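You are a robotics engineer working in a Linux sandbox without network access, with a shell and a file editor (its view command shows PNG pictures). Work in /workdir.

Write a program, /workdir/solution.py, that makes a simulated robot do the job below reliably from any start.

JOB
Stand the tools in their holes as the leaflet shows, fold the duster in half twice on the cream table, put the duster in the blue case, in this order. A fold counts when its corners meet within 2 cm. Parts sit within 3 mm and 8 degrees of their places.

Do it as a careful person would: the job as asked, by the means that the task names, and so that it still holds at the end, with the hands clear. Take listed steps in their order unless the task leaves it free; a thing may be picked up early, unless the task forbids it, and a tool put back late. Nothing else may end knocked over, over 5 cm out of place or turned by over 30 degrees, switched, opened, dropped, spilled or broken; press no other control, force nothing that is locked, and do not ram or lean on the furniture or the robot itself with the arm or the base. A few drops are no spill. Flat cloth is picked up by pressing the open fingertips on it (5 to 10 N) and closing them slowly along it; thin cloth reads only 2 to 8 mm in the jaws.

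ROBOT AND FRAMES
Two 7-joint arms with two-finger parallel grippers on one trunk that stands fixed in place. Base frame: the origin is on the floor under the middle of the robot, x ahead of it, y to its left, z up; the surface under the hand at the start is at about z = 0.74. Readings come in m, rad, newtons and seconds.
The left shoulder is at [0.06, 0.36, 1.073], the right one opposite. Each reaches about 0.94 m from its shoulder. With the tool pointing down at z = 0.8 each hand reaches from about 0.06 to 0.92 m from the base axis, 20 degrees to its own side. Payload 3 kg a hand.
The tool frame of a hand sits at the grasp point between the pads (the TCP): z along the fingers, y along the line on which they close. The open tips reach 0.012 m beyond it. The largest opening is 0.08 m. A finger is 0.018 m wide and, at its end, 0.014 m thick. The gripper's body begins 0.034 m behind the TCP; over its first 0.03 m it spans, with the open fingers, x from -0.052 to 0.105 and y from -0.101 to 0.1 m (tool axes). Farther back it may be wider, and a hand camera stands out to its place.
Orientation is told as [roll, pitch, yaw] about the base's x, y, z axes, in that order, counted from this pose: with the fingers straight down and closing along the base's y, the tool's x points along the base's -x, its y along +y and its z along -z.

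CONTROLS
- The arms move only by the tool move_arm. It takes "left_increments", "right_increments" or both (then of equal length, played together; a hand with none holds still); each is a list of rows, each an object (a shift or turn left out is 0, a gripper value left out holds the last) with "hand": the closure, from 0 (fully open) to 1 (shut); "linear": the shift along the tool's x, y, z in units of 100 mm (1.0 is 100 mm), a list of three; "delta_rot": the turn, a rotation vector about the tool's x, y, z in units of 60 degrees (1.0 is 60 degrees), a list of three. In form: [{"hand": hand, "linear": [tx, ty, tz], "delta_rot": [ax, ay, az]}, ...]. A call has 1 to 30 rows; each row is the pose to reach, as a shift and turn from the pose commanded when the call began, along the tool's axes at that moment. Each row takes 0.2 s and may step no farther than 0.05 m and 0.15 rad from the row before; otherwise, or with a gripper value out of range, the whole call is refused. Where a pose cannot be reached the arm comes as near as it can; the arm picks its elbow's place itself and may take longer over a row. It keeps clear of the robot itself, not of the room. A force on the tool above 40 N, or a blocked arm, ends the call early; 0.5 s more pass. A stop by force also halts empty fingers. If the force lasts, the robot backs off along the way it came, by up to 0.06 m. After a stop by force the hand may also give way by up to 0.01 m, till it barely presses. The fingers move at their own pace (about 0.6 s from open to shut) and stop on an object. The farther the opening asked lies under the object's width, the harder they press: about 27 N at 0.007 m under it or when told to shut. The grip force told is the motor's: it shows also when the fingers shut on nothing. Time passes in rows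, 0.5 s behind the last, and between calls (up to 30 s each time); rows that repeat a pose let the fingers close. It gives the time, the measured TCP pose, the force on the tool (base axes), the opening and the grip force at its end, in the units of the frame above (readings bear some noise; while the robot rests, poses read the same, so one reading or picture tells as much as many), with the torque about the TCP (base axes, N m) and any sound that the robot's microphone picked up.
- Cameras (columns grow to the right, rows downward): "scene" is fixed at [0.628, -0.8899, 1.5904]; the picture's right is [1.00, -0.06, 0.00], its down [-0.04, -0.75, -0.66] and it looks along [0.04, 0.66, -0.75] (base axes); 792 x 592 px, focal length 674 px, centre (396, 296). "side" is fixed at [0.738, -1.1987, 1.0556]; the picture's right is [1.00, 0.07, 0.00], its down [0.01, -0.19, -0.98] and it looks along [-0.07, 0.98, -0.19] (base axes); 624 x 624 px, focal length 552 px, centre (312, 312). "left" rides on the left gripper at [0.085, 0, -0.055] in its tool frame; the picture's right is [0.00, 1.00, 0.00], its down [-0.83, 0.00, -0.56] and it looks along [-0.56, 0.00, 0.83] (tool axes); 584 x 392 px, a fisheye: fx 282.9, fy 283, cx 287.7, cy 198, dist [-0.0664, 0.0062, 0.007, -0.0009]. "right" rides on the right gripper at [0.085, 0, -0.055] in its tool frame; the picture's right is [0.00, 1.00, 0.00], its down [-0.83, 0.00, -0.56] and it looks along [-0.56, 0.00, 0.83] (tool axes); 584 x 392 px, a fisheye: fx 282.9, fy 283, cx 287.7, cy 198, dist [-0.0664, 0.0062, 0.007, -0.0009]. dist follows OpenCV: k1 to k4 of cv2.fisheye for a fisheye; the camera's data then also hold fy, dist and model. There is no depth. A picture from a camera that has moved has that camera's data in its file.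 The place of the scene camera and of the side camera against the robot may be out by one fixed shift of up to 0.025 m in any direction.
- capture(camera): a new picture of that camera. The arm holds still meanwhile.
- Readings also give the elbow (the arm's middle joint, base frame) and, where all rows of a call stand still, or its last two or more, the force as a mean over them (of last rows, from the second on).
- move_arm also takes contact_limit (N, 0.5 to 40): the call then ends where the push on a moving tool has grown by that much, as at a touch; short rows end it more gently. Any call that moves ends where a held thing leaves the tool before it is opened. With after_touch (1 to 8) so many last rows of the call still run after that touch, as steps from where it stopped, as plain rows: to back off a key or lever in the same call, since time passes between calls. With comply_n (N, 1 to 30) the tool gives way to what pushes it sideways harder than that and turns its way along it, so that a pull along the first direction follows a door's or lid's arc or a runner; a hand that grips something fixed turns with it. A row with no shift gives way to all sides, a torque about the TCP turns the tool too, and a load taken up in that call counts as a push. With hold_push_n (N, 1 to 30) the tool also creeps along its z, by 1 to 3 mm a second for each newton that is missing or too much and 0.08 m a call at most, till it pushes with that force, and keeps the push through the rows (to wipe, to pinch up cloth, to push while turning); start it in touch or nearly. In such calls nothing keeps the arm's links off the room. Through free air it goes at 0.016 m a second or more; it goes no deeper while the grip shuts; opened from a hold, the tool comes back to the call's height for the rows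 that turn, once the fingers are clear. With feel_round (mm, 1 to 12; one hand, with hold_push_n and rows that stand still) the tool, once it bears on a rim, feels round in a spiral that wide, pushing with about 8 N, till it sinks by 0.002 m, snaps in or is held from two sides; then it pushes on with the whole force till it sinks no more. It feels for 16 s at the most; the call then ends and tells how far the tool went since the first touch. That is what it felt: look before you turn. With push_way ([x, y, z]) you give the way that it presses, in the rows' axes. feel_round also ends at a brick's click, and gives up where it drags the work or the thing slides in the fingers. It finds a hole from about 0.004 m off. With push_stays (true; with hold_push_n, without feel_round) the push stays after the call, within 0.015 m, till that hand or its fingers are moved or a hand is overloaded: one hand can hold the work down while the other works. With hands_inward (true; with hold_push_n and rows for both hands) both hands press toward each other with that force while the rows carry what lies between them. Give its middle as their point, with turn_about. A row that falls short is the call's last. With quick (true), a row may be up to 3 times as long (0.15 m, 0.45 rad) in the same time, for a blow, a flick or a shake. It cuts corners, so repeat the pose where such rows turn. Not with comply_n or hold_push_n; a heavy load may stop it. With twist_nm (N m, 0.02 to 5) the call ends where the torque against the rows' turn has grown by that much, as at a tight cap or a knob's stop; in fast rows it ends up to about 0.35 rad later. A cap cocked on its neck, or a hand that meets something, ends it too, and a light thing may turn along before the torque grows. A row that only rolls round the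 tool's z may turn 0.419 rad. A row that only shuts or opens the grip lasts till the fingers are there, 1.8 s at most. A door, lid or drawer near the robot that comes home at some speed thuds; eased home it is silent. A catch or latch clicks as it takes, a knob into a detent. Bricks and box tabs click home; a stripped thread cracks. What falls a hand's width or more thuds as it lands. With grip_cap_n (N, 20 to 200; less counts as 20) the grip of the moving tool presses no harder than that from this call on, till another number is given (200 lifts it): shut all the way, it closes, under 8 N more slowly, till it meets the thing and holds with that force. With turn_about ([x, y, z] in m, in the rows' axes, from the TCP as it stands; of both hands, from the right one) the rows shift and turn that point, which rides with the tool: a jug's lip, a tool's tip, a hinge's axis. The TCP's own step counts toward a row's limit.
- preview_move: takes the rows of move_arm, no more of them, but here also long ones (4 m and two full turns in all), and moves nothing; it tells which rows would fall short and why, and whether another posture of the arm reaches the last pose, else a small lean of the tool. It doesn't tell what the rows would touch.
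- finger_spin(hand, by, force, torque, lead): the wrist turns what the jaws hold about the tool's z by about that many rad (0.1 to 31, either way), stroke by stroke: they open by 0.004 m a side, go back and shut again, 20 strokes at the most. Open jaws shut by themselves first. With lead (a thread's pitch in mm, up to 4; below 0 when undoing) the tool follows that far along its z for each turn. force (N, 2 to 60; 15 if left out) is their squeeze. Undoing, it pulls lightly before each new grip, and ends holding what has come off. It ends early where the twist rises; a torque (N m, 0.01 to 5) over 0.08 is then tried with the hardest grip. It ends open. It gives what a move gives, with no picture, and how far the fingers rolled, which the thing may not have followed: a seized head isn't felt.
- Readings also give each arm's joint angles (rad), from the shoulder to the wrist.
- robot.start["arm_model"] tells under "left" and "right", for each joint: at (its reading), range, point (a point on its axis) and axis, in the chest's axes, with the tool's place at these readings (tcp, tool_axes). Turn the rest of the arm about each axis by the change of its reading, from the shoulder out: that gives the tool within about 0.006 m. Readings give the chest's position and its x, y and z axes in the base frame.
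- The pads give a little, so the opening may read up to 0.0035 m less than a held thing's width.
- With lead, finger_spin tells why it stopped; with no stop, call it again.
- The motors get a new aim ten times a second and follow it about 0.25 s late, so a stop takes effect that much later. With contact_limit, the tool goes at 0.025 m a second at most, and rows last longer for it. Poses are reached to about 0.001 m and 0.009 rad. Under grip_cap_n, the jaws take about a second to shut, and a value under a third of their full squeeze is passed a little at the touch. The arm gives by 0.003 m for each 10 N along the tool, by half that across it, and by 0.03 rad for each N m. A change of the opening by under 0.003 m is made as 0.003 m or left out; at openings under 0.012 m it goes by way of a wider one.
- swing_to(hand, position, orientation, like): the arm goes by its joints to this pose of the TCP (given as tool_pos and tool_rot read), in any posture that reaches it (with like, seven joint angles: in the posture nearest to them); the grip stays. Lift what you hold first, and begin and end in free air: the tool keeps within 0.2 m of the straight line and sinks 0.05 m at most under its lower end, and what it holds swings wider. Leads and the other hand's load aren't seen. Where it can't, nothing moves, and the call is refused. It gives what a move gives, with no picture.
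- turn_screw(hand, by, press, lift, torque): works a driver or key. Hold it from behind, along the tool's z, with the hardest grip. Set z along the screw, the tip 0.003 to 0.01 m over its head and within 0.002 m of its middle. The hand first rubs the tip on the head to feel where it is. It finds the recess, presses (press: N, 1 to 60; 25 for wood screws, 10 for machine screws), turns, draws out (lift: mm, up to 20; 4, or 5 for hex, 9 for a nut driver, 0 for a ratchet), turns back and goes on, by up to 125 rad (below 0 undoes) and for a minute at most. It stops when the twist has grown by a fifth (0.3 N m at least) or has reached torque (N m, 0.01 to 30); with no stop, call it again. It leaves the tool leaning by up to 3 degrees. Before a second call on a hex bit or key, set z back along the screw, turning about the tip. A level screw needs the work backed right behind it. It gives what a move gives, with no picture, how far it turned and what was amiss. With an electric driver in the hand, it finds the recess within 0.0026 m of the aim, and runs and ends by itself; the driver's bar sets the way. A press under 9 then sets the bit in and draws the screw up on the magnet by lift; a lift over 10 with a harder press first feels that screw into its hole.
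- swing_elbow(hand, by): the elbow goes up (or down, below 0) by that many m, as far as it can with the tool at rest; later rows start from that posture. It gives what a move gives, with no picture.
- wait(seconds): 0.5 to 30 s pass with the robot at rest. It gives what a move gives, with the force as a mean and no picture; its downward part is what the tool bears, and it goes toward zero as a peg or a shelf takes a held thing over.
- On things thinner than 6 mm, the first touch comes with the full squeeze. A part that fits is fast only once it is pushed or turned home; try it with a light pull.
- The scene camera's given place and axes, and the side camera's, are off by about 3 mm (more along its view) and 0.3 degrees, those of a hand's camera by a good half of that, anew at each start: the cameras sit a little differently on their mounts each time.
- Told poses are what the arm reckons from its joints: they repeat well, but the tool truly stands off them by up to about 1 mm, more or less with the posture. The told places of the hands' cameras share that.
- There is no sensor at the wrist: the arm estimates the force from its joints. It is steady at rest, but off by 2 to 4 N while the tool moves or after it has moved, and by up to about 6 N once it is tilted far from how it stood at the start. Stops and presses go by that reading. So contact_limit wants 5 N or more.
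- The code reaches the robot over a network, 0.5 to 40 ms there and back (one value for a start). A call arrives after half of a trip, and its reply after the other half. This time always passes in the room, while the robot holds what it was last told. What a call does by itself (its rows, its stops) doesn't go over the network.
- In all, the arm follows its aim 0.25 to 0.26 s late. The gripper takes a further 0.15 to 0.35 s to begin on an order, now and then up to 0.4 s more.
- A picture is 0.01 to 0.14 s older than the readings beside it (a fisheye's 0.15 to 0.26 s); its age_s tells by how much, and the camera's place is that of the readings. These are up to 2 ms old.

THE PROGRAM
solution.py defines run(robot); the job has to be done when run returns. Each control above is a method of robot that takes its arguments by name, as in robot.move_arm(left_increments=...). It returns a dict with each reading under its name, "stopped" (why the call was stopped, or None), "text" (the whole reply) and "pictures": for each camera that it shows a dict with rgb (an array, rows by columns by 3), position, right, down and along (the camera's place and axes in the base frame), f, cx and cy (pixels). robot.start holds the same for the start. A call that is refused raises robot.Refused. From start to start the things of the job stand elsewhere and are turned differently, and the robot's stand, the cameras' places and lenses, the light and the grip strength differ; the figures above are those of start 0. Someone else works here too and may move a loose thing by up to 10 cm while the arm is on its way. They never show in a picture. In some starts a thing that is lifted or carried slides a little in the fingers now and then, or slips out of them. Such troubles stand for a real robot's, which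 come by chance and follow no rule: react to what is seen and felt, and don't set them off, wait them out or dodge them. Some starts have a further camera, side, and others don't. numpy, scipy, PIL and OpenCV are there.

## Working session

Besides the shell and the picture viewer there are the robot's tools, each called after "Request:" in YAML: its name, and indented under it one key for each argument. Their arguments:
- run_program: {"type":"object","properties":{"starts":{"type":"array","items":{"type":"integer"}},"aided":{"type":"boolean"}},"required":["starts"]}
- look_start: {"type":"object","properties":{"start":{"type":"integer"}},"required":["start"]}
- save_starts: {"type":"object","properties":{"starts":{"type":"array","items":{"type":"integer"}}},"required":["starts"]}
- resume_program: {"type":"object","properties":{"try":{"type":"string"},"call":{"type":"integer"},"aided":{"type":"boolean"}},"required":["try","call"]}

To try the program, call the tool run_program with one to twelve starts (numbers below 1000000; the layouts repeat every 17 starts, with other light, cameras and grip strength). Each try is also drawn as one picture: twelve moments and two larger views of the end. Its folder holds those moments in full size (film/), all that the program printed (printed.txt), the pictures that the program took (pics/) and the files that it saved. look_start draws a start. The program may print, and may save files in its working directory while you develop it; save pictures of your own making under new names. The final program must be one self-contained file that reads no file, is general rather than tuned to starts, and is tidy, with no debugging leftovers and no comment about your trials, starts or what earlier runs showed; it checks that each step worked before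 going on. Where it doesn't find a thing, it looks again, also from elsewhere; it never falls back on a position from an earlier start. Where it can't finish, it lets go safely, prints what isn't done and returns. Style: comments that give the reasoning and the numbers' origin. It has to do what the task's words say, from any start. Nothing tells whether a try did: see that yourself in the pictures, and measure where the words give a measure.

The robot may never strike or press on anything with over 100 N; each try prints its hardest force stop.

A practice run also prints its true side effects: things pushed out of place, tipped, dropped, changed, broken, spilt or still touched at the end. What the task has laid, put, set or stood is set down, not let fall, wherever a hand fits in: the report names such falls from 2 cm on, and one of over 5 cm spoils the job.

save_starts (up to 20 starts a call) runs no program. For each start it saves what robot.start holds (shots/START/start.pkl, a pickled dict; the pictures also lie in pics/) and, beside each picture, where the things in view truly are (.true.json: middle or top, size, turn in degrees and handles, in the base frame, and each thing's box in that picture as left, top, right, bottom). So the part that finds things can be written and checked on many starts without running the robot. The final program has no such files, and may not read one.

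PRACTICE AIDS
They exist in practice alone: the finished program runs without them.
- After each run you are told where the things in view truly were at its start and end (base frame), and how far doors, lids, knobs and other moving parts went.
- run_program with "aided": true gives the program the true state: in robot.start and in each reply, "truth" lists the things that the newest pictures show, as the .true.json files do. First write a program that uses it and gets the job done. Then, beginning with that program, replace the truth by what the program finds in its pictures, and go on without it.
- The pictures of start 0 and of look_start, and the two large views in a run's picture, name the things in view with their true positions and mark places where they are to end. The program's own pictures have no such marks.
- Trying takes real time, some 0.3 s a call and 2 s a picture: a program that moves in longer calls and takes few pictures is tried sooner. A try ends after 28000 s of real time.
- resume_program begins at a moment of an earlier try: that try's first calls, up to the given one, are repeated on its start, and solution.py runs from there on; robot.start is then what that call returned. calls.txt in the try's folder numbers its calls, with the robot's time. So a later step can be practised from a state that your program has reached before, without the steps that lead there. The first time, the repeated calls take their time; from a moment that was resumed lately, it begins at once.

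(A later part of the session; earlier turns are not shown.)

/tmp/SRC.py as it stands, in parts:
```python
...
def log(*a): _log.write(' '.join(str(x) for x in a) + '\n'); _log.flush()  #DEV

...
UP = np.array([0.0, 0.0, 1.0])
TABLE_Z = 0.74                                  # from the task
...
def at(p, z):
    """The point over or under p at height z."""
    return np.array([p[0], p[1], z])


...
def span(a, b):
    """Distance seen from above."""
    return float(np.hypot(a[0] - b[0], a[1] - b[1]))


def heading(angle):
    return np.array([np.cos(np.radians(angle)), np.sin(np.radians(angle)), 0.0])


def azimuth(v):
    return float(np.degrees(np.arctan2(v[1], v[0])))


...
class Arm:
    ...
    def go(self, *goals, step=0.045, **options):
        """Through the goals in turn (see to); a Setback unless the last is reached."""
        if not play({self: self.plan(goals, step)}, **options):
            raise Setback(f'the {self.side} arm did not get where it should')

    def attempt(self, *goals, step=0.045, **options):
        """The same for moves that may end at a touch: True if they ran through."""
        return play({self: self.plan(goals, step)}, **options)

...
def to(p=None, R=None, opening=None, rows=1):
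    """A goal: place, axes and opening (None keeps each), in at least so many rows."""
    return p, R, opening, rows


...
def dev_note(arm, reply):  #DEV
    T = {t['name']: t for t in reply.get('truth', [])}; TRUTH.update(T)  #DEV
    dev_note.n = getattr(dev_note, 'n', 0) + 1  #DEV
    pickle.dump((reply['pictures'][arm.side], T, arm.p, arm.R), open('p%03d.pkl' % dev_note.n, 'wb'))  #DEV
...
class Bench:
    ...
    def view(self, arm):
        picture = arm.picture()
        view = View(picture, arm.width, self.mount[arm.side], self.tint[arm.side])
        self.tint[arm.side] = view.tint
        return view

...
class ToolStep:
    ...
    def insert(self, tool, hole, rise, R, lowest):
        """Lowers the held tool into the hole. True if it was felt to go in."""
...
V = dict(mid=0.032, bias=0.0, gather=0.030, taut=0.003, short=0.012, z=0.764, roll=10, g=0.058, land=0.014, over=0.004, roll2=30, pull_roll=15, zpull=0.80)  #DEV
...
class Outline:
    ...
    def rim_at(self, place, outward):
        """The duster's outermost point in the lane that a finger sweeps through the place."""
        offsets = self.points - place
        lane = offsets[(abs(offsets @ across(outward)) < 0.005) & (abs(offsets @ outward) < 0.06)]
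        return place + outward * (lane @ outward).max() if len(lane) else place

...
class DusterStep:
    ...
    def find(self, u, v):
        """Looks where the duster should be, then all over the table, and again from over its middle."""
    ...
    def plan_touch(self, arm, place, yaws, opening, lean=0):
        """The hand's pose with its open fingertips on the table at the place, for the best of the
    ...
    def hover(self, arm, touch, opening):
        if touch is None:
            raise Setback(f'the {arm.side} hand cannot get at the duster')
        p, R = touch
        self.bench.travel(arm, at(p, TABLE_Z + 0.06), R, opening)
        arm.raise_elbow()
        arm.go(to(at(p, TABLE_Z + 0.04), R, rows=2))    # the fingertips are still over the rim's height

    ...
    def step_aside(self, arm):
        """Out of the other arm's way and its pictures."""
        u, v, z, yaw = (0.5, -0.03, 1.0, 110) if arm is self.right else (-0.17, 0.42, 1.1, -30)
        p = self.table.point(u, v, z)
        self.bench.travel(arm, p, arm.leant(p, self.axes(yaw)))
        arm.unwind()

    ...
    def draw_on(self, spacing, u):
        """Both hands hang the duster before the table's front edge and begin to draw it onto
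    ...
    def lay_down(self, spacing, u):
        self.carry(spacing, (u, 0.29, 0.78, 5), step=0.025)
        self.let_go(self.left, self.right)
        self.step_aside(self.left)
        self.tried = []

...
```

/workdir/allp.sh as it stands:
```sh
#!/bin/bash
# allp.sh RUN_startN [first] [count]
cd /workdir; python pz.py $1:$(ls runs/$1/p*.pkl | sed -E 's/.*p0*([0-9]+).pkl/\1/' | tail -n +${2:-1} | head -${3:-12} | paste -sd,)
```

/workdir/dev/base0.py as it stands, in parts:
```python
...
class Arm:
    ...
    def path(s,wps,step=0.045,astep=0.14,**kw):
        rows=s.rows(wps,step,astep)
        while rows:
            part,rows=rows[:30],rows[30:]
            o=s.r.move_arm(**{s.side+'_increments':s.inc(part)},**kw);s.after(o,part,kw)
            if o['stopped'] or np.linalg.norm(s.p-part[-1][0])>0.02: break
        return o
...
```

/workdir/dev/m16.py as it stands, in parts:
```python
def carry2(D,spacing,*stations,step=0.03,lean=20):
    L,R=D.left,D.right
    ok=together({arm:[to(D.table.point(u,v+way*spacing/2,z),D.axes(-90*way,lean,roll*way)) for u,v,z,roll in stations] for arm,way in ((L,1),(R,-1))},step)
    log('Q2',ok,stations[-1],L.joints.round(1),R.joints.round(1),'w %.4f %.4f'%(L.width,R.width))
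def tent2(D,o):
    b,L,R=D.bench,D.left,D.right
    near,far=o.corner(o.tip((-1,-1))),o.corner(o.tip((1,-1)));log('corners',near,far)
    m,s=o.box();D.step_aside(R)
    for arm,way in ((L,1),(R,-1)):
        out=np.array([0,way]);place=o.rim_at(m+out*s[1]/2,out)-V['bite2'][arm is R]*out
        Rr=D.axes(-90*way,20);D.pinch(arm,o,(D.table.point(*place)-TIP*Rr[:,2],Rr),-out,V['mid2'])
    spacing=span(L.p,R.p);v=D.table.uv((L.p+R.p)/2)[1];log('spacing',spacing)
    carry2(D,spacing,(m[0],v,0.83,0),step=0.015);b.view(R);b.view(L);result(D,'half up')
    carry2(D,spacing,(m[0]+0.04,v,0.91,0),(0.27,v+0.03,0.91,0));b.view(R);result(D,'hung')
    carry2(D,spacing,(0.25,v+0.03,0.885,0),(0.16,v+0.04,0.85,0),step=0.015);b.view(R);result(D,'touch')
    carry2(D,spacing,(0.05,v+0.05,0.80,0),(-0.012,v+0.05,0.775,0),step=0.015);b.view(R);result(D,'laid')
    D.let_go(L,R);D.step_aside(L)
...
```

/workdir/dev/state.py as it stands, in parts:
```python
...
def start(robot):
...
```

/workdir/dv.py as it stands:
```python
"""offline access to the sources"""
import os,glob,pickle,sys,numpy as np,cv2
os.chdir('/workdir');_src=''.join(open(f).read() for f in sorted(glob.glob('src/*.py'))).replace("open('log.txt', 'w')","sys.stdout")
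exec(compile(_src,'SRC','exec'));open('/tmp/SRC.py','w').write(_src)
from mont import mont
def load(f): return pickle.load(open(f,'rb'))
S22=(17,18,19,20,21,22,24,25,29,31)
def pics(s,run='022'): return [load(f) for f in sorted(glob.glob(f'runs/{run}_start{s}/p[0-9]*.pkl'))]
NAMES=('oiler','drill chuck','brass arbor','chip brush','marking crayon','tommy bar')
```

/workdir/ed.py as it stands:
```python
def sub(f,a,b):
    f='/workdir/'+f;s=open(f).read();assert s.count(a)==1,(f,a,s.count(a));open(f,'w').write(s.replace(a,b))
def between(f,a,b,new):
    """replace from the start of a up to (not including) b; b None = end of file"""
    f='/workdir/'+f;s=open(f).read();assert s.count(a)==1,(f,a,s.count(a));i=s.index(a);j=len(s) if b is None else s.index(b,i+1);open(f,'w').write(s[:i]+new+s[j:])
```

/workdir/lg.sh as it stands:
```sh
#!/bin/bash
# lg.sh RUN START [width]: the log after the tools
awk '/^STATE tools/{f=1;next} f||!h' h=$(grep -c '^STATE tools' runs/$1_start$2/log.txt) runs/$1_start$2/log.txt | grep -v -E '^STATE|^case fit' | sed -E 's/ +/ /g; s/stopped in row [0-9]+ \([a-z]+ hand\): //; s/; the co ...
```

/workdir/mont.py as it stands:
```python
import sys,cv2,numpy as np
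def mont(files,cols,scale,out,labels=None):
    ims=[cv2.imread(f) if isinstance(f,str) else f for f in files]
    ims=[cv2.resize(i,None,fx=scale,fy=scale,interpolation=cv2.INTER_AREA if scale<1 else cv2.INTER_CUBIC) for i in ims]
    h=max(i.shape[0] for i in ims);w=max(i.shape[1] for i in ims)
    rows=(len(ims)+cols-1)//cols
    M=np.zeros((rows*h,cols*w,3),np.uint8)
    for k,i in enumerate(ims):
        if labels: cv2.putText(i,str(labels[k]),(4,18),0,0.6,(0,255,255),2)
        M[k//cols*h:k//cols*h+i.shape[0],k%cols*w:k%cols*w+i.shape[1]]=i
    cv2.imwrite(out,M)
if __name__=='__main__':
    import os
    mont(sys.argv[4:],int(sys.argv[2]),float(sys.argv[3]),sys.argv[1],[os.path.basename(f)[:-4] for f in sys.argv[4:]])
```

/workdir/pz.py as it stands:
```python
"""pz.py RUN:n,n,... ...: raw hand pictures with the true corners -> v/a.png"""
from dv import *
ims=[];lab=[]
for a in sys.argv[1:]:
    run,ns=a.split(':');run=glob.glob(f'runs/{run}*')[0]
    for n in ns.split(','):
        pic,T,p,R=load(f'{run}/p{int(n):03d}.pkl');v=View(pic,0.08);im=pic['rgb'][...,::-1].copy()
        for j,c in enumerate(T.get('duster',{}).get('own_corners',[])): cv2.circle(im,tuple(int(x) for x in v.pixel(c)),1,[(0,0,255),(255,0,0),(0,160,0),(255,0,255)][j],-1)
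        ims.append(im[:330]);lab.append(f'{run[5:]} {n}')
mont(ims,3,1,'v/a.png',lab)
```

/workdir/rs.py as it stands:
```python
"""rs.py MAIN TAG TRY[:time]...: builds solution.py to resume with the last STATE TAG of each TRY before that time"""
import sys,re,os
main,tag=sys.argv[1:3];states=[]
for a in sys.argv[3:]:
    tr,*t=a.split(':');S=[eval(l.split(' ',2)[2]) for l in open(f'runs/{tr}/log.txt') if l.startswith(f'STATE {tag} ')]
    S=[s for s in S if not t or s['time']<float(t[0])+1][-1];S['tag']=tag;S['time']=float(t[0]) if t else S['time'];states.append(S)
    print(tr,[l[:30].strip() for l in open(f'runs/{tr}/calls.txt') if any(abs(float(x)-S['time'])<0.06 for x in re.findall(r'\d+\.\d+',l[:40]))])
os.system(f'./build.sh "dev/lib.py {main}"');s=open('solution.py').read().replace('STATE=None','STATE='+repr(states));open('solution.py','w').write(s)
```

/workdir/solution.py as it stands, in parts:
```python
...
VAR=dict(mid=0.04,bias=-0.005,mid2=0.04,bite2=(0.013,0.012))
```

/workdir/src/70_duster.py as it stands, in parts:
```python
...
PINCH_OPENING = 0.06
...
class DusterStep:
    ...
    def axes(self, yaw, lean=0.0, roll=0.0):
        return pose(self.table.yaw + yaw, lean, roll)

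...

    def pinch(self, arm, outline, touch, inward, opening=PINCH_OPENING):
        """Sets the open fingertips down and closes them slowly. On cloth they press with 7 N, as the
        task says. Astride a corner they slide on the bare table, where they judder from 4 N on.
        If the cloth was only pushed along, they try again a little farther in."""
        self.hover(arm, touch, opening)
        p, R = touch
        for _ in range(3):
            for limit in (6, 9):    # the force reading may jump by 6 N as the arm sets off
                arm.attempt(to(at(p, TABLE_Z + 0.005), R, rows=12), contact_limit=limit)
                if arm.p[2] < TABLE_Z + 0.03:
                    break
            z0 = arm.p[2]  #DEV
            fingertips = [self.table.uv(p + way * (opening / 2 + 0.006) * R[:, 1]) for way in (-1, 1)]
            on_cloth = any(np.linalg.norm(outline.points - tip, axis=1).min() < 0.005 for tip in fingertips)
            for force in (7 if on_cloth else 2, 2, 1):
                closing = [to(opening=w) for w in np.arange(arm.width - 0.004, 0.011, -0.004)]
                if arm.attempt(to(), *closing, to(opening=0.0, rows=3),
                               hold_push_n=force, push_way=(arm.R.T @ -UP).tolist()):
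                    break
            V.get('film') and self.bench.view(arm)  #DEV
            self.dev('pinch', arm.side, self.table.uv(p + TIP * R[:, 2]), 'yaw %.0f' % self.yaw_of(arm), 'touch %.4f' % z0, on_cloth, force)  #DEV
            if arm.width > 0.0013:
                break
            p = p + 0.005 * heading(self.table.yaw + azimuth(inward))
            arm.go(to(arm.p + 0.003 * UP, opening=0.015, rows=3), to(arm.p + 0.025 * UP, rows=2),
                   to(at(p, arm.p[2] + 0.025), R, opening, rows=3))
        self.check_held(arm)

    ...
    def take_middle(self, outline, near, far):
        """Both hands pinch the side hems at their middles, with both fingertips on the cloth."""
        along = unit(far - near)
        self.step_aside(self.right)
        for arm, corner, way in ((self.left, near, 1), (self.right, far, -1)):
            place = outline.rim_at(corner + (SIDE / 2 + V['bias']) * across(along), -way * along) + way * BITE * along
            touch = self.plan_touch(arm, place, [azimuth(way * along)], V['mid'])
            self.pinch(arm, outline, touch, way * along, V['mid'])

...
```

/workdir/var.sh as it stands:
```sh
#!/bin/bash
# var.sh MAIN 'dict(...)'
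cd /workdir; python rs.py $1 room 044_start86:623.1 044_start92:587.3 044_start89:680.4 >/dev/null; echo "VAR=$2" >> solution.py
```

View /workdir/v/a.png

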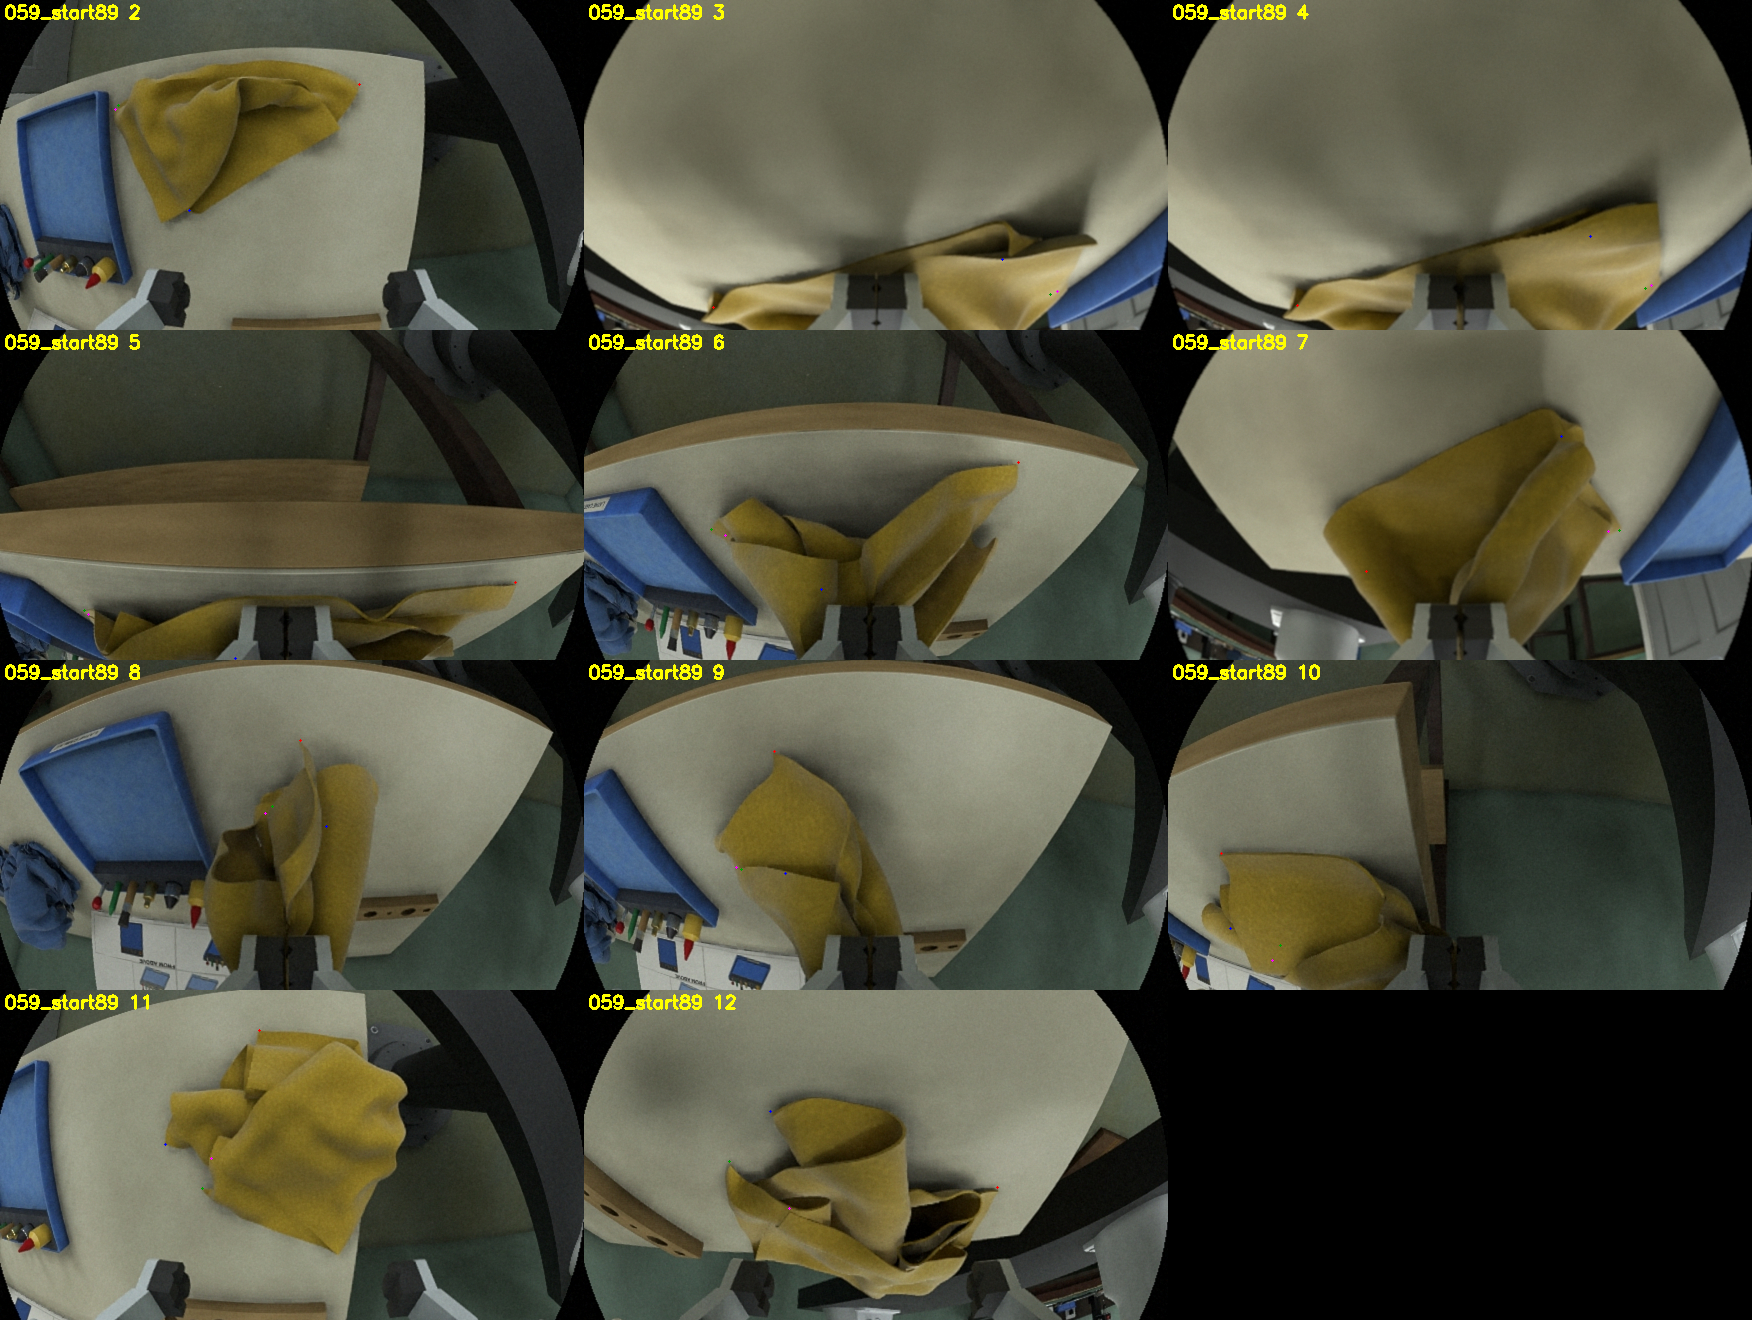

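```bash
cd /workdir; cat dev/m14.py; cat fz.py
cat > dev/m17.py <<'E'
def run(robot):
    V.update(VAR);b,D,tag=start(robot);L,R,tb=D.left,D.right,D.table
    spacing=span(L.p,R.p)-0.004
    D.draw_on(spacing,0.165);D.lay_down(spacing,0.165)
    o=D.find(0.17,0.19);D.step_aside(R)
    for arm,u,v,w,f in V['tests']:
        arm,way=(L,1) if arm=='L' else (R,-1)
        place=o.rim_at(np.array([0.165-way*0.14,v]),np.array([-way,0.]))+(way*u,0)
        p,Rr=D.plan_touch(arm,place,[90-90*way],w);D.hover(arm,(p,Rr),w)
        arm.attempt(to(at(p,TABLE_Z+0.005),Rr,rows=12),contact_limit=6)
        ws=np.arange(arm.width-0.004,0.011,-0.004)
        for part in np.array_split(ws,3):
            arm.attempt(to(),*[to(opening=x) for x in part],hold_push_n=f);b.view(arm);log(dev_note.n,'w %.4f z %.4f'%(arm.width,arm.p[2]),arm.force)
        arm.attempt(to(opening=0.0,rows=3),hold_push_n=f);b.view(arm);log(dev_note.n,'END',place,w,f,'w %.4f z %.4f'%(arm.width,arm.p[2]),arm.force)
        arm.go(to(arm.p+0.003*UP,opening=0.015,rows=3),to(arm.p+0.04*UP,rows=2))
E
./var.sh dev/m17.py 'dict(tests=[("L",.012,.1666,.04,7),("L",.012,.07,.06,7),("L",.012,.25,.05,7),("R",.012,.07,.04,10),("R",.012,.17,.07,7)])'
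```

```text
def run(robot):
    V.update(VAR);b,D,tag=start(robot);L,R,tb=D.left,D.right,D.table
    s=span(L.p,R.p);D.carry(s,(0.17,0.33,0.83,0),step=0.03);D.lay_down(s,0.17);o=D.look(0.17,0.19,1.1)
    for du,g,roll in V['tests']:
        b.view(R);C=corners(D);F=C[np.argsort(C[:,1])[:2]];a,c=F[np.argsort(F[:,0])][:,:2];along=unit(c-a);out=-across(along)
        o=D.look(0.17,0.19,1.05);w=min(g+0.012,0.08);place=o.rim_at(c-du*along,out)+(w/2-g)*out
        Rr=D.axes(azimuth(-along),0,roll);p=tb.point(*place)-TIP*Rr[:,2];D.hover(R,(p,Rr),w)
        R.attempt(to(at(p,0.745),Rr,rows=12),contact_limit=6);log('TEST',du,g,roll,'z',R.p[2],'first picture',dev_note.n+1)
        for stop in (g-0.008,g*0.55,0.0125,0.0):
            rows=[to(opening=x) for x in np.linspace(R.width,stop,2+int((R.width-stop)/0.004))[1:]] if stop else [to(opening=0.0,rows=3)]
            R.attempt(to(),*rows,hold_push_n=7,push_way=(R.R.T@-UP).tolist(),push_stays=True);b.view(R);log(' w %.4f z %.4f'%(R.width,R.p[2]))
        R.go(to(R.p+0.05*UP+0.0*tb.V,rows=4));b.view(R);log(' up w %.4f'%R.width)
        R.go(to(R.p+0.01*tb.V*-1-0.015*UP,rows=2),to(opening=0.08),to(rows=2));b.view(R);result(D,'after')
"""fz.py RUN n,n,...: zoom on the fingertips (upright) -> v/a.png"""
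from dv import *
run=glob.glob(f'runs/{sys.argv[1]}*')[0];ims=[];lab=[]
for n in eval(sys.argv[2]):
    pic,T,p,R=load(f'{run}/p{n:03d}.pkl');im=pic['rgb'][170:350,178:398,::-1][::-1,::-1]
    ims.append(cv2.resize(im,None,fx=1.3,fy=1.3,interpolation=cv2.INTER_CUBIC));lab.append(str(n))
mont(ims,6,1,'v/a.png',lab)
```

Request:
resume_program:
  try: "044_start89"
  call: 306
  aided: true

```text
start 89: the program ran to its end; ended at 820 s after 97 calls; force stops 4, the hardest at 40 N; side effects: none; picture: runs/060_start89/film.png
truly, at the start (base frame, m): blue case middle [0.447, -0.242, 0.753], turned -46.0 degrees; oiler middle [0.524, -0.049, 0.784], turned -44.0 degrees; drill chuck middle [0.635, -0.088, 0.766], turned 68.0 degrees; brass arbor middle [0.616, -0.138, 0.773], turned -44.0 degrees; chip brush middle [0.499, -0.025, 0.787], turned -44.0 degrees; marking crayon middle [0.595, -0.117, 0.781], turned -44.0 degrees; tommy bar middle [0.548, -0.073, 0.778], turned -44.0 degrees; duster middle [0.62, -0.355, 0.755], its own corners [[0.659, -0.246, 0.741], [0.687, -0.33, 0.741], [0.621, -0.457, 0.741], [0.51, -0.356, 0.741]], 33% lying open; cream table top [0.923, -0.47, 0.74], turned -45.0 degrees; blue case inside top [0.43, -0.258, 0.744], turned -46.0 degrees; tool block middle [0.558, -0.082, 0.749], turned -44.0 degrees
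truly, at the end (base frame, m): blue case middle [0.654, -0.451, 0.753], turned -44.0 degrees; oiler middle [0.665, -0.333, 0.784], turned -92.0 degrees; drill chuck middle [0.691, -0.357, 0.772], turned -18.0 degrees; brass arbor middle [0.715, -0.381, 0.773], turned -61.0 degrees; chip brush middle [0.736, -0.402, 0.787], turned -12.0 degrees; marking crayon middle [0.756, -0.42, 0.781], turned 10.0 degrees; tommy bar middle [0.775, -0.44, 0.778], turned 65.0 degrees; duster middle [0.464, -0.237, 0.743], its own corners [[0.263, -0.224, 0.741], [0.465, -0.051, 0.75], [0.655, -0.264, 0.752], [0.472, -0.433, 0.741]], 91% lying open; blue case inside top [0.638, -0.468, 0.744], turned -44.0 degrees; tool block middle [0.558, -0.082, 0.749], turned -44.0 degrees; leaflet middle [0.941, -0.218, 0.873], turned -50.0 degrees; blue work t-shirt middle [0.933, -0.569, 0.784], its own corners (two of the hem, then the upper outer ends) [[0.873, -0.64, 0.743], [0.928, -0.549, 0.742], [0.964, -0.714, 0.752], [0.843, -0.575, 0.741]], the middle of its top edge [1.032, -0.515, 0.745], 12% lying open
```

```bash
cd /workdir; ./lg.sh 060 89 250 | grep -v '^Q '; cat > /tmp/a.py <<'E'
from dv import *
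ims=[];lab=[]
for n in range(2,22):
    pic,T,p,R=load(f'runs/060_start89/p{n:03d}.pkl');ims.append(cv2.resize(pic['rgb'][200:350,170:410,::-1],None,fx=1.8,fy=1.8));lab.append(str(n))
mont(ims,4,1,'v/a.png',lab)
E
python - < /tmp/a.py
```

```text
[701] swing left [0.4045 0.18 1.0997] [ 0.48 -0.517 -0.002 2.51 0.007 1.145 -0.826] None
[706 p1] look area 0.99 [[21, 26, 1], [27, 306, 11], [307, 316, 15], [315, 30, 1]] w 0.0800 0.0798 elb 1.39 1.39
[711] swing right [ 0.561 -0.6119 1.0006] [-0.443 0.117 -0.023 2.112 0. 0.913 -1.604] None
2 w 0.0269 z 0.7538 [-1.6 -0.5 5.7]
3 w 0.0202 z 0.7540 [ 0.8 -0.5 6.8]
[726] ! left p [ 0.3716 -0.1463 0.7543] off [0.0001 0. 0.0003] ang 0.3 q [ 0.791 0.691 0.211 1.998 -0.295 0.48 0.436] F [ 0.3 -1.4 1. ] the held thing left the tool
4 w 0.0106 z 0.7543 [ 0.4 -1.2 1. ]
5 END [0.036 0.1666] 0.04 7 w 0.0000 z 0.7537 [-1.5 2.9 8.2]
6 w 0.0428 z 0.7538 [-1.1 2.1 8.1]
7 w 0.0278 z 0.7538 [0.3 0. 7.1]
[751] ! left p [ 0.3021 -0.2122 0.7541] off [0.0007 0.0005 0.0003] ang 0.2 q [ 0.925 0.75 0.241 1.885 -0.326 0.545 0.593] F [1. 0. 2.1] the held thing left the tool
8 w 0.0092 z 0.7543 [ 0.4 -0.8 1.9]
9 END [0.034 0.07 ] 0.06 7 w 0.0028 z 0.7539 [-1.4 2. 8.3]
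10 w 0.0363 z 0.7539 [-0.5 0.3 6.9]
11 w 0.0244 z 0.7537 [0.5 0.8 7.6]
12 w 0.0126 z 0.7537 [ 0.1 -0.3 9.1]
13 END [0.032 0.25 ] 0.05 7 w 0.0028 z 0.7537 [ 1.4 -0.1 6.3]
[790] ! right p [ 0.4898 -0.3998 0.7549] off [-0.0002 -0.0004 0.0005] ang 0.3 q [-0.199 0.419 0.07 2.567 -0.169 0.162 -2.323] F [-5.1 2.6 0.2] the force on the tool passed its limit at 40 N (the readings are from after the stop)
14 w 0.0281 z 0.7542 [-4. 1.6 2.6]
[792] ! right p [ 0.4904 -0.3995 0.7548] off [0.0003 0.0003 0.0006] ang 0.1 q [-0.199 0.419 0.072 2.566 -0.171 0.164 -2.321] F [-2.1 1.2 -0.3] the force on the tool passed its limit at 40 N (the readings are from after the stop)
15 w 0.0186 z 0.7542 [-2.2 1. 4. ]
[795] ! right p [ 0.4902 -0.3994 0.7541] off [-0.0002 0.0001 -0.0001] ang 0.0 q [-0.199 0.422 0.072 2.566 -0.173 0.161 -2.32 ] F [-3.1 3.1 6.5] the force on the tool passed its limit at 40 N (the readings are from after the stop)
16 w 0.0138 z 0.7543 [-1.7 2.1 2.9]
[798] ! right p [ 0.4898 -0.3993 0.7544] off [-0.0003 0.0001 0.0001] ang 0.1 q [-0.199 0.421 0.072 2.566 -0.173 0.162 -2.32 ] F [-2.4 1.8 0.8] the force on the tool passed its limit at 40 N (the readings are from after the stop)
17 END [0.3 0.07] 0.04 10 w 0.0025 z 0.7543 [-2.5 1.3 2.6]
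18 w 0.0490 z 0.7542 [-5.5 0.5 7.3]
19 w 0.0304 z 0.7541 [-3.8 4.9 13.7]
20 w 0.0129 z 0.7542 [-3.4 3.5 3.9]
21 END [0.296 0.17 ] 0.07 7 w 0.0025 z 0.7541 [0.1 5.9 5.6]
```

View /workdir/v/a.png

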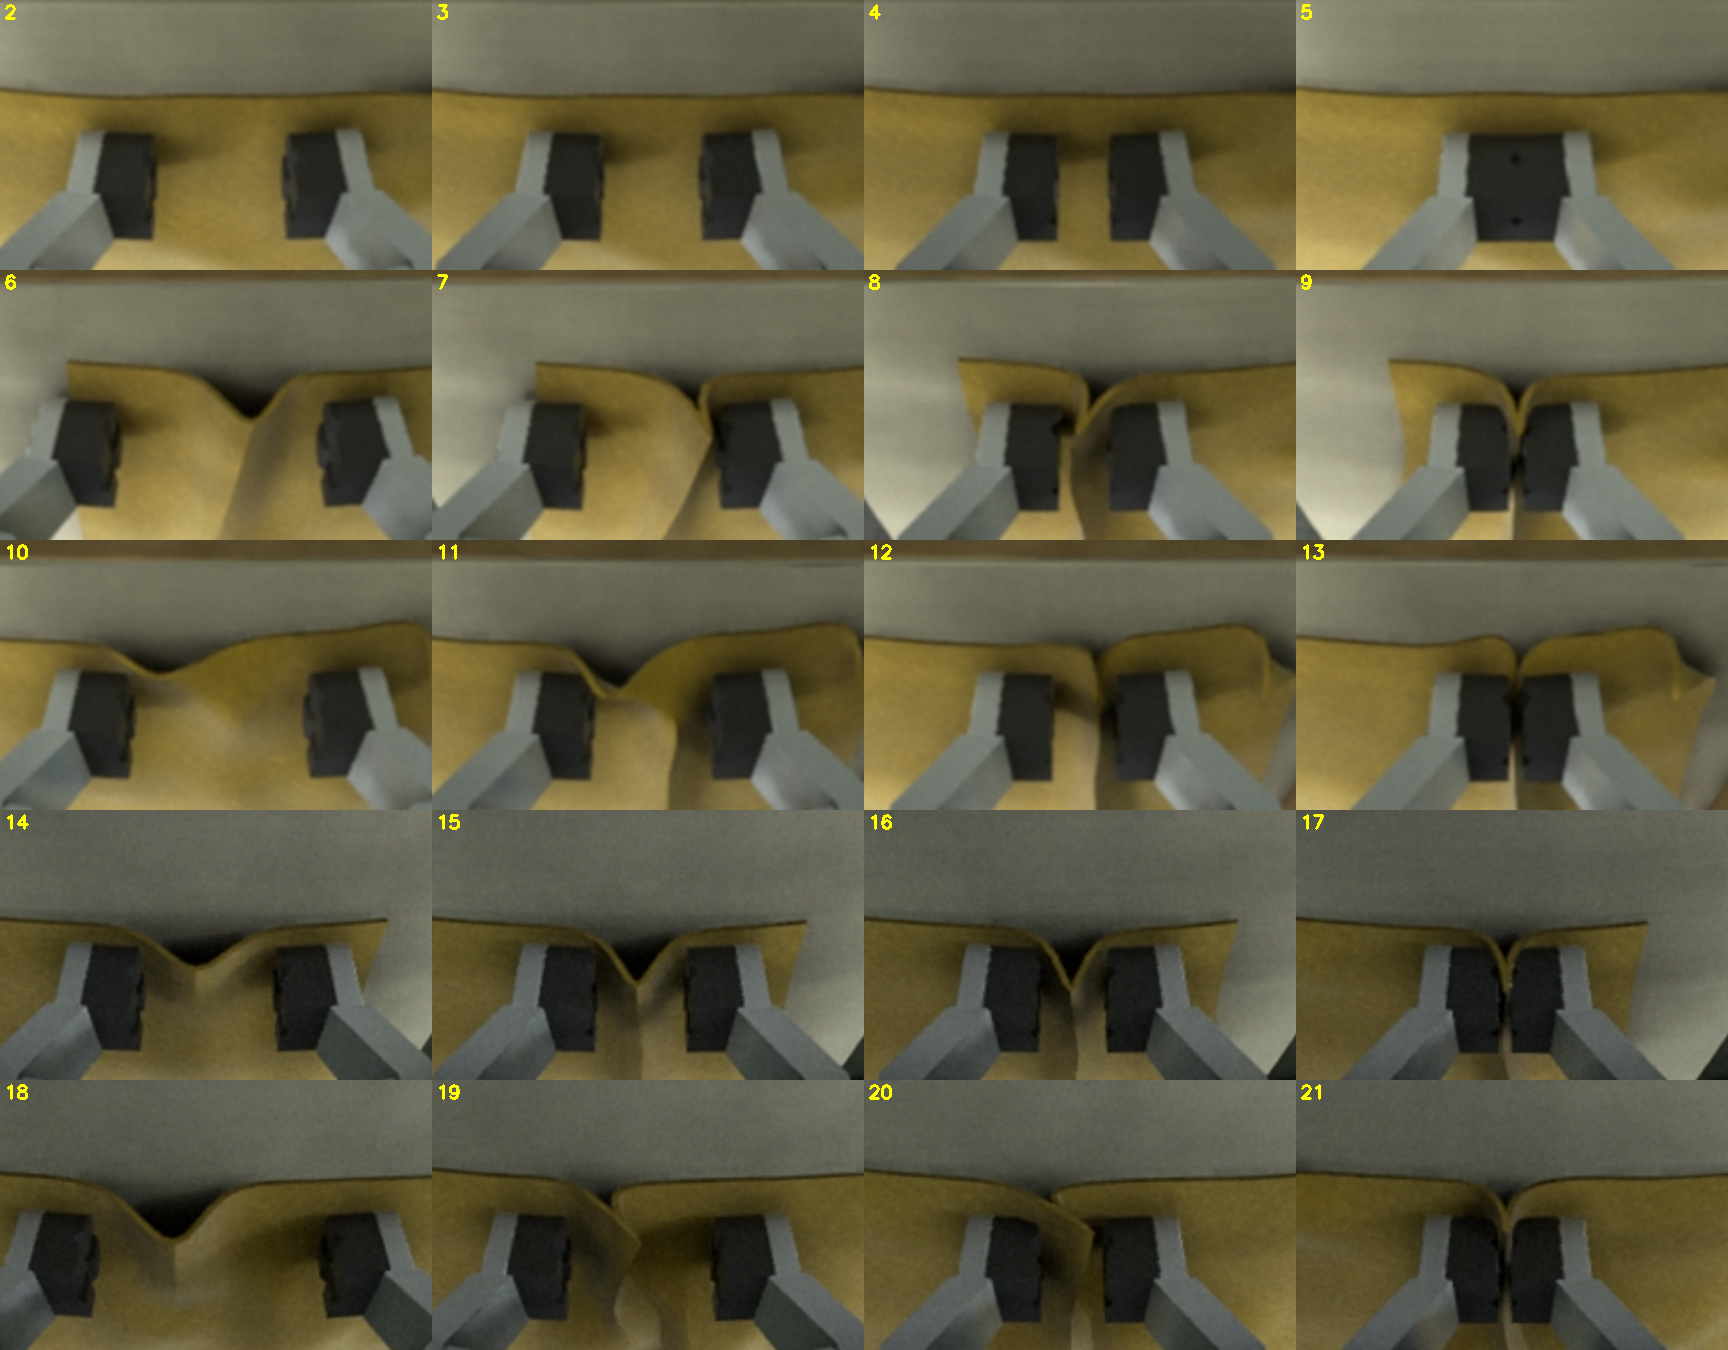

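```bash
cd /workdir; python - <<'E'
import sys; sys.path.insert(0,'/workdir')
from ed import *
f='src/70_duster.py'
sub(f,"            if arm.width > 0.0013:\n                break\n            p = p + 0.005 * heading(self.table.yaw + azimuth(inward))\n",
"            if arm.width > firm:\n                break\n            p = p + 0.005 * heading(self.table.yaw + azimuth(inward)) * (firm < 0.002)\n            opening += 0.008 * (firm > 0.002)\n")
sub(f,"def pinch(self, arm, outline, touch, inward, opening=PINCH_OPENING):","def pinch(self, arm, outline, touch, inward, opening=PINCH_OPENING, firm=0.0013):")
sub(f,"self.pinch(arm, outline, touch, way * along, V['mid'])","self.pinch(arm, outline, touch, way * along, V['mid'], 0.0023)")
f='dev/m16.py'
sub(f,"step=0.03,lean=20)","step=0.03)")
sub(f,"D.axes(-90*way,lean,roll*way)","D.axes(-90*way,16+8*way,roll*way)")
sub(f,"Rr=D.axes(-90*way,20)","Rr=D.axes(-90*way,16+8*way)")
sub(f,"-out,V['mid2'])","-out,V['mid2'],0.0023)")
E
./var.sh dev/m16.py 'dict(mid=0.05,bias=0,mid2=0.06,bite2=(0.016,0.014))'
```

```text
(no output)
```

Request:
resume_program:
  try: "044_start89"
  call: 306
  aided: true

```text
start 89: the program ran to its end; ended at 832 s after 70 calls; force stops 1, the hardest at 40 N; side effects: none; picture: runs/061_start89/film.png
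truly, at the start (base frame, m): blue case middle [0.447, -0.242, 0.753], turned -46.0 degrees; oiler middle [0.524, -0.049, 0.784], turned -44.0 degrees; drill chuck middle [0.635, -0.088, 0.766], turned 68.0 degrees; brass arbor middle [0.616, -0.138, 0.773], turned -44.0 degrees; chip brush middle [0.499, -0.025, 0.787], turned -44.0 degrees; marking crayon middle [0.595, -0.117, 0.781], turned -44.0 degrees; tommy bar middle [0.548, -0.073, 0.778], turned -44.0 degrees; duster middle [0.62, -0.355, 0.755], its own corners [[0.659, -0.246, 0.741], [0.687, -0.33, 0.741], [0.621, -0.457, 0.741], [0.51, -0.356, 0.741]], 33% lying open; cream table top [0.923, -0.47, 0.74], turned -45.0 degrees; blue case inside top [0.43, -0.258, 0.744], turned -46.0 degrees; tool block middle [0.558, -0.082, 0.749], turned -44.0 degrees
truly, at the end (base frame, m): blue case middle [0.654, -0.451, 0.753], turned -44.0 degrees; oiler middle [0.665, -0.333, 0.784], turned -92.0 degrees; drill chuck middle [0.691, -0.357, 0.772], turned -18.0 degrees; brass arbor middle [0.715, -0.381, 0.773], turned -61.0 degrees; chip brush middle [0.736, -0.402, 0.787], turned -12.0 degrees; marking crayon middle [0.756, -0.42, 0.781], turned 10.0 degrees; tommy bar middle [0.775, -0.44, 0.778], turned 65.0 degrees; duster middle [0.4, -0.15, 0.75], its own corners [[0.375, -0.241, 0.751], [0.484, -0.221, 0.744], [0.434, -0.253, 0.741], [0.343, -0.241, 0.741]], 32% lying open; blue case inside top [0.638, -0.468, 0.744], turned -44.0 degrees; tool block middle [0.558, -0.082, 0.749], turned -44.0 degrees
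```

```bash
cd /workdir; ./lg.sh 061 89 250 | grep -v '^Q '; ./allp.sh 061_start89 2
```

```text
[701] swing left [0.4035 0.1794 1.0997] [ 0.485 -0.515 -0.002 2.508 0. 1.147 -0.827] None
[706 p1] look area 0.99 [[21, 26, 1], [27, 305, 11], [308, 317, 15], [316, 30, 1]] w 0.0800 0.0798 elb 1.39 1.39
corners [0.019 0.0246] [0.3179 0.0328]
[710] swing right [ 0.559 -0.6129 1.0014] [-0.447 0.113 -0.023 2.115 0. 0.918 -1.599] None
[722 p1] pinch left [0.0359 0.1716] yaw 2 touch 0.7539 True 7 [[21, 26, 1], [27, 305, 11], [308, 317, 15], [316, 30, 1]] w 0.0025 0.0798 elb 1.27 1.38
[735 p1] pinch right [0.2981 0.1788] yaw -178 touch 0.7542 True 7 [[21, 26, 1], [27, 305, 11], [308, 317, 15], [316, 30, 1]] w 0.0025 0.0025 elb 1.27 1.30
[755 p2] look area 0.51 [[9, 41, 3], [13, 36, 1], [308, 40, 3], [305, 38, 2]] w 0.0800 0.0796 elb 1.38 1.40
RESULT fold1 p2 t 755 [[13, 36, 1], [9, 41, 3], [305, 38, 2], [308, 40, 3]] box [158. 106.] [306. 155.] fill 0.93 pairs [4. 6.]
corners [0.0046 0.0345] [0.3111 0.0386]
[778 p3] pinch left [0.1576 0.16 ] yaw -90 touch 0.7567 True 7 [[21, 62, 5], [16, 48, 1], [309, 46, 1], [290, 54, 3]] w 0.0041 0.0796 elb 1.19 1.38
[791] ! right p [ 0.3689 -0.3199 0.7559] off [-0.0004 -0.0005 0.0002] ang 0.2 q [-0.436 0.4 0.604 2.939 0.52 -0.278 -1.18 ] F [-1.8 2. 1.1] the force on the tool passed its limit at 40 N (the readings are from after the stop)
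[796 p4] pinch right [0.1576 0.044 ] yaw 90 touch 0.7557 True 2 [[29, 53, 6], [16, 48, 1], [308, 46, 1], [261, 35, 4]] w 0.0037 0.0025 elb 1.19 1.34
spacing 0.1233197469994161
Q2 True (np.float64(0.1575644314289093), np.float64(0.10277599764053981), 0.83, 0) [ 0.2 1. 0.8 1.5 -0.4 0.8 -1.3] [-1.1 -0.2 1.5 2.9 1.2 0.3 -1.6] w 0.0037 0.0025
RESULT half up p6 t 801 [[31, 58, 1], [50, 57, 4], [293, 63, 1], [223, 31, 1]] pairs [19. 77.]
Q2 True (0.27, np.float64(0.13277599764053982), 0.91, 0) [ 0.6 1.3 0.8 0.6 -0.4 1.3 -1.4] [-1.2 -0.3 1.2 2.7 0.8 0.6 -1.4] w 0.0035 0.0025
RESULT hung p7 t 804 [[199, 160, 1], [270, 107, 1], [255, 87, 26], [257, 73, 56]] max 118 xy 104
Q2 True (0.16, np.float64(0.1427759976405398), 0.85, 0) [ 0.2 1. 0.9 1.6 -0.4 0.8 -1.4] [-1. -0.2 1.4 2.9 1. 0.3 -1.4] w 0.0035 0.0025
RESULT touch p8 t 808 [[200, 161, 1], [195, 83, 1], [258, 107, 5], [222, 93, 11]] max 79 xy 79
Q2 True (-0.012, np.float64(0.1527759976405398), 0.775, 0) [-0.1 0.8 0.8 2.2 -0.5 0.4 -1.3] [-1.2 -0.4 2.3 2.8 1.9 0.2 -1.5] w 0.0035 0.0025
RESULT laid p9 t 812 [[83, 79, 1], [156, 135, 1], [169, 192, 4], [106, 101, 10]] max 142 xy 142
[824] swing left [0.4049 0.1799 1.0999] [ 0.473 -0.513 0.009 2.505 0.003 1.15 -0.824] None
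[827 p10] look area 0.31 [[106, 101, 11], [169, 192, 4], [157, 134, 1], [84, 79, 1]] w 0.0800 0.0796 elb 1.39 1.32
RESULT fold2 p10 t 827 [[84, 79, 1], [157, 134, 1], [169, 192, 4], [106, 101, 11]] box [ 65. 174.] [201. 187.] fill 0.72 max 142 xy 142
RESULT end p11 t 832 [[84, 79, 1], [157, 134, 1], [169, 192, 4], [106, 101, 11]] max 142 xy 142
```

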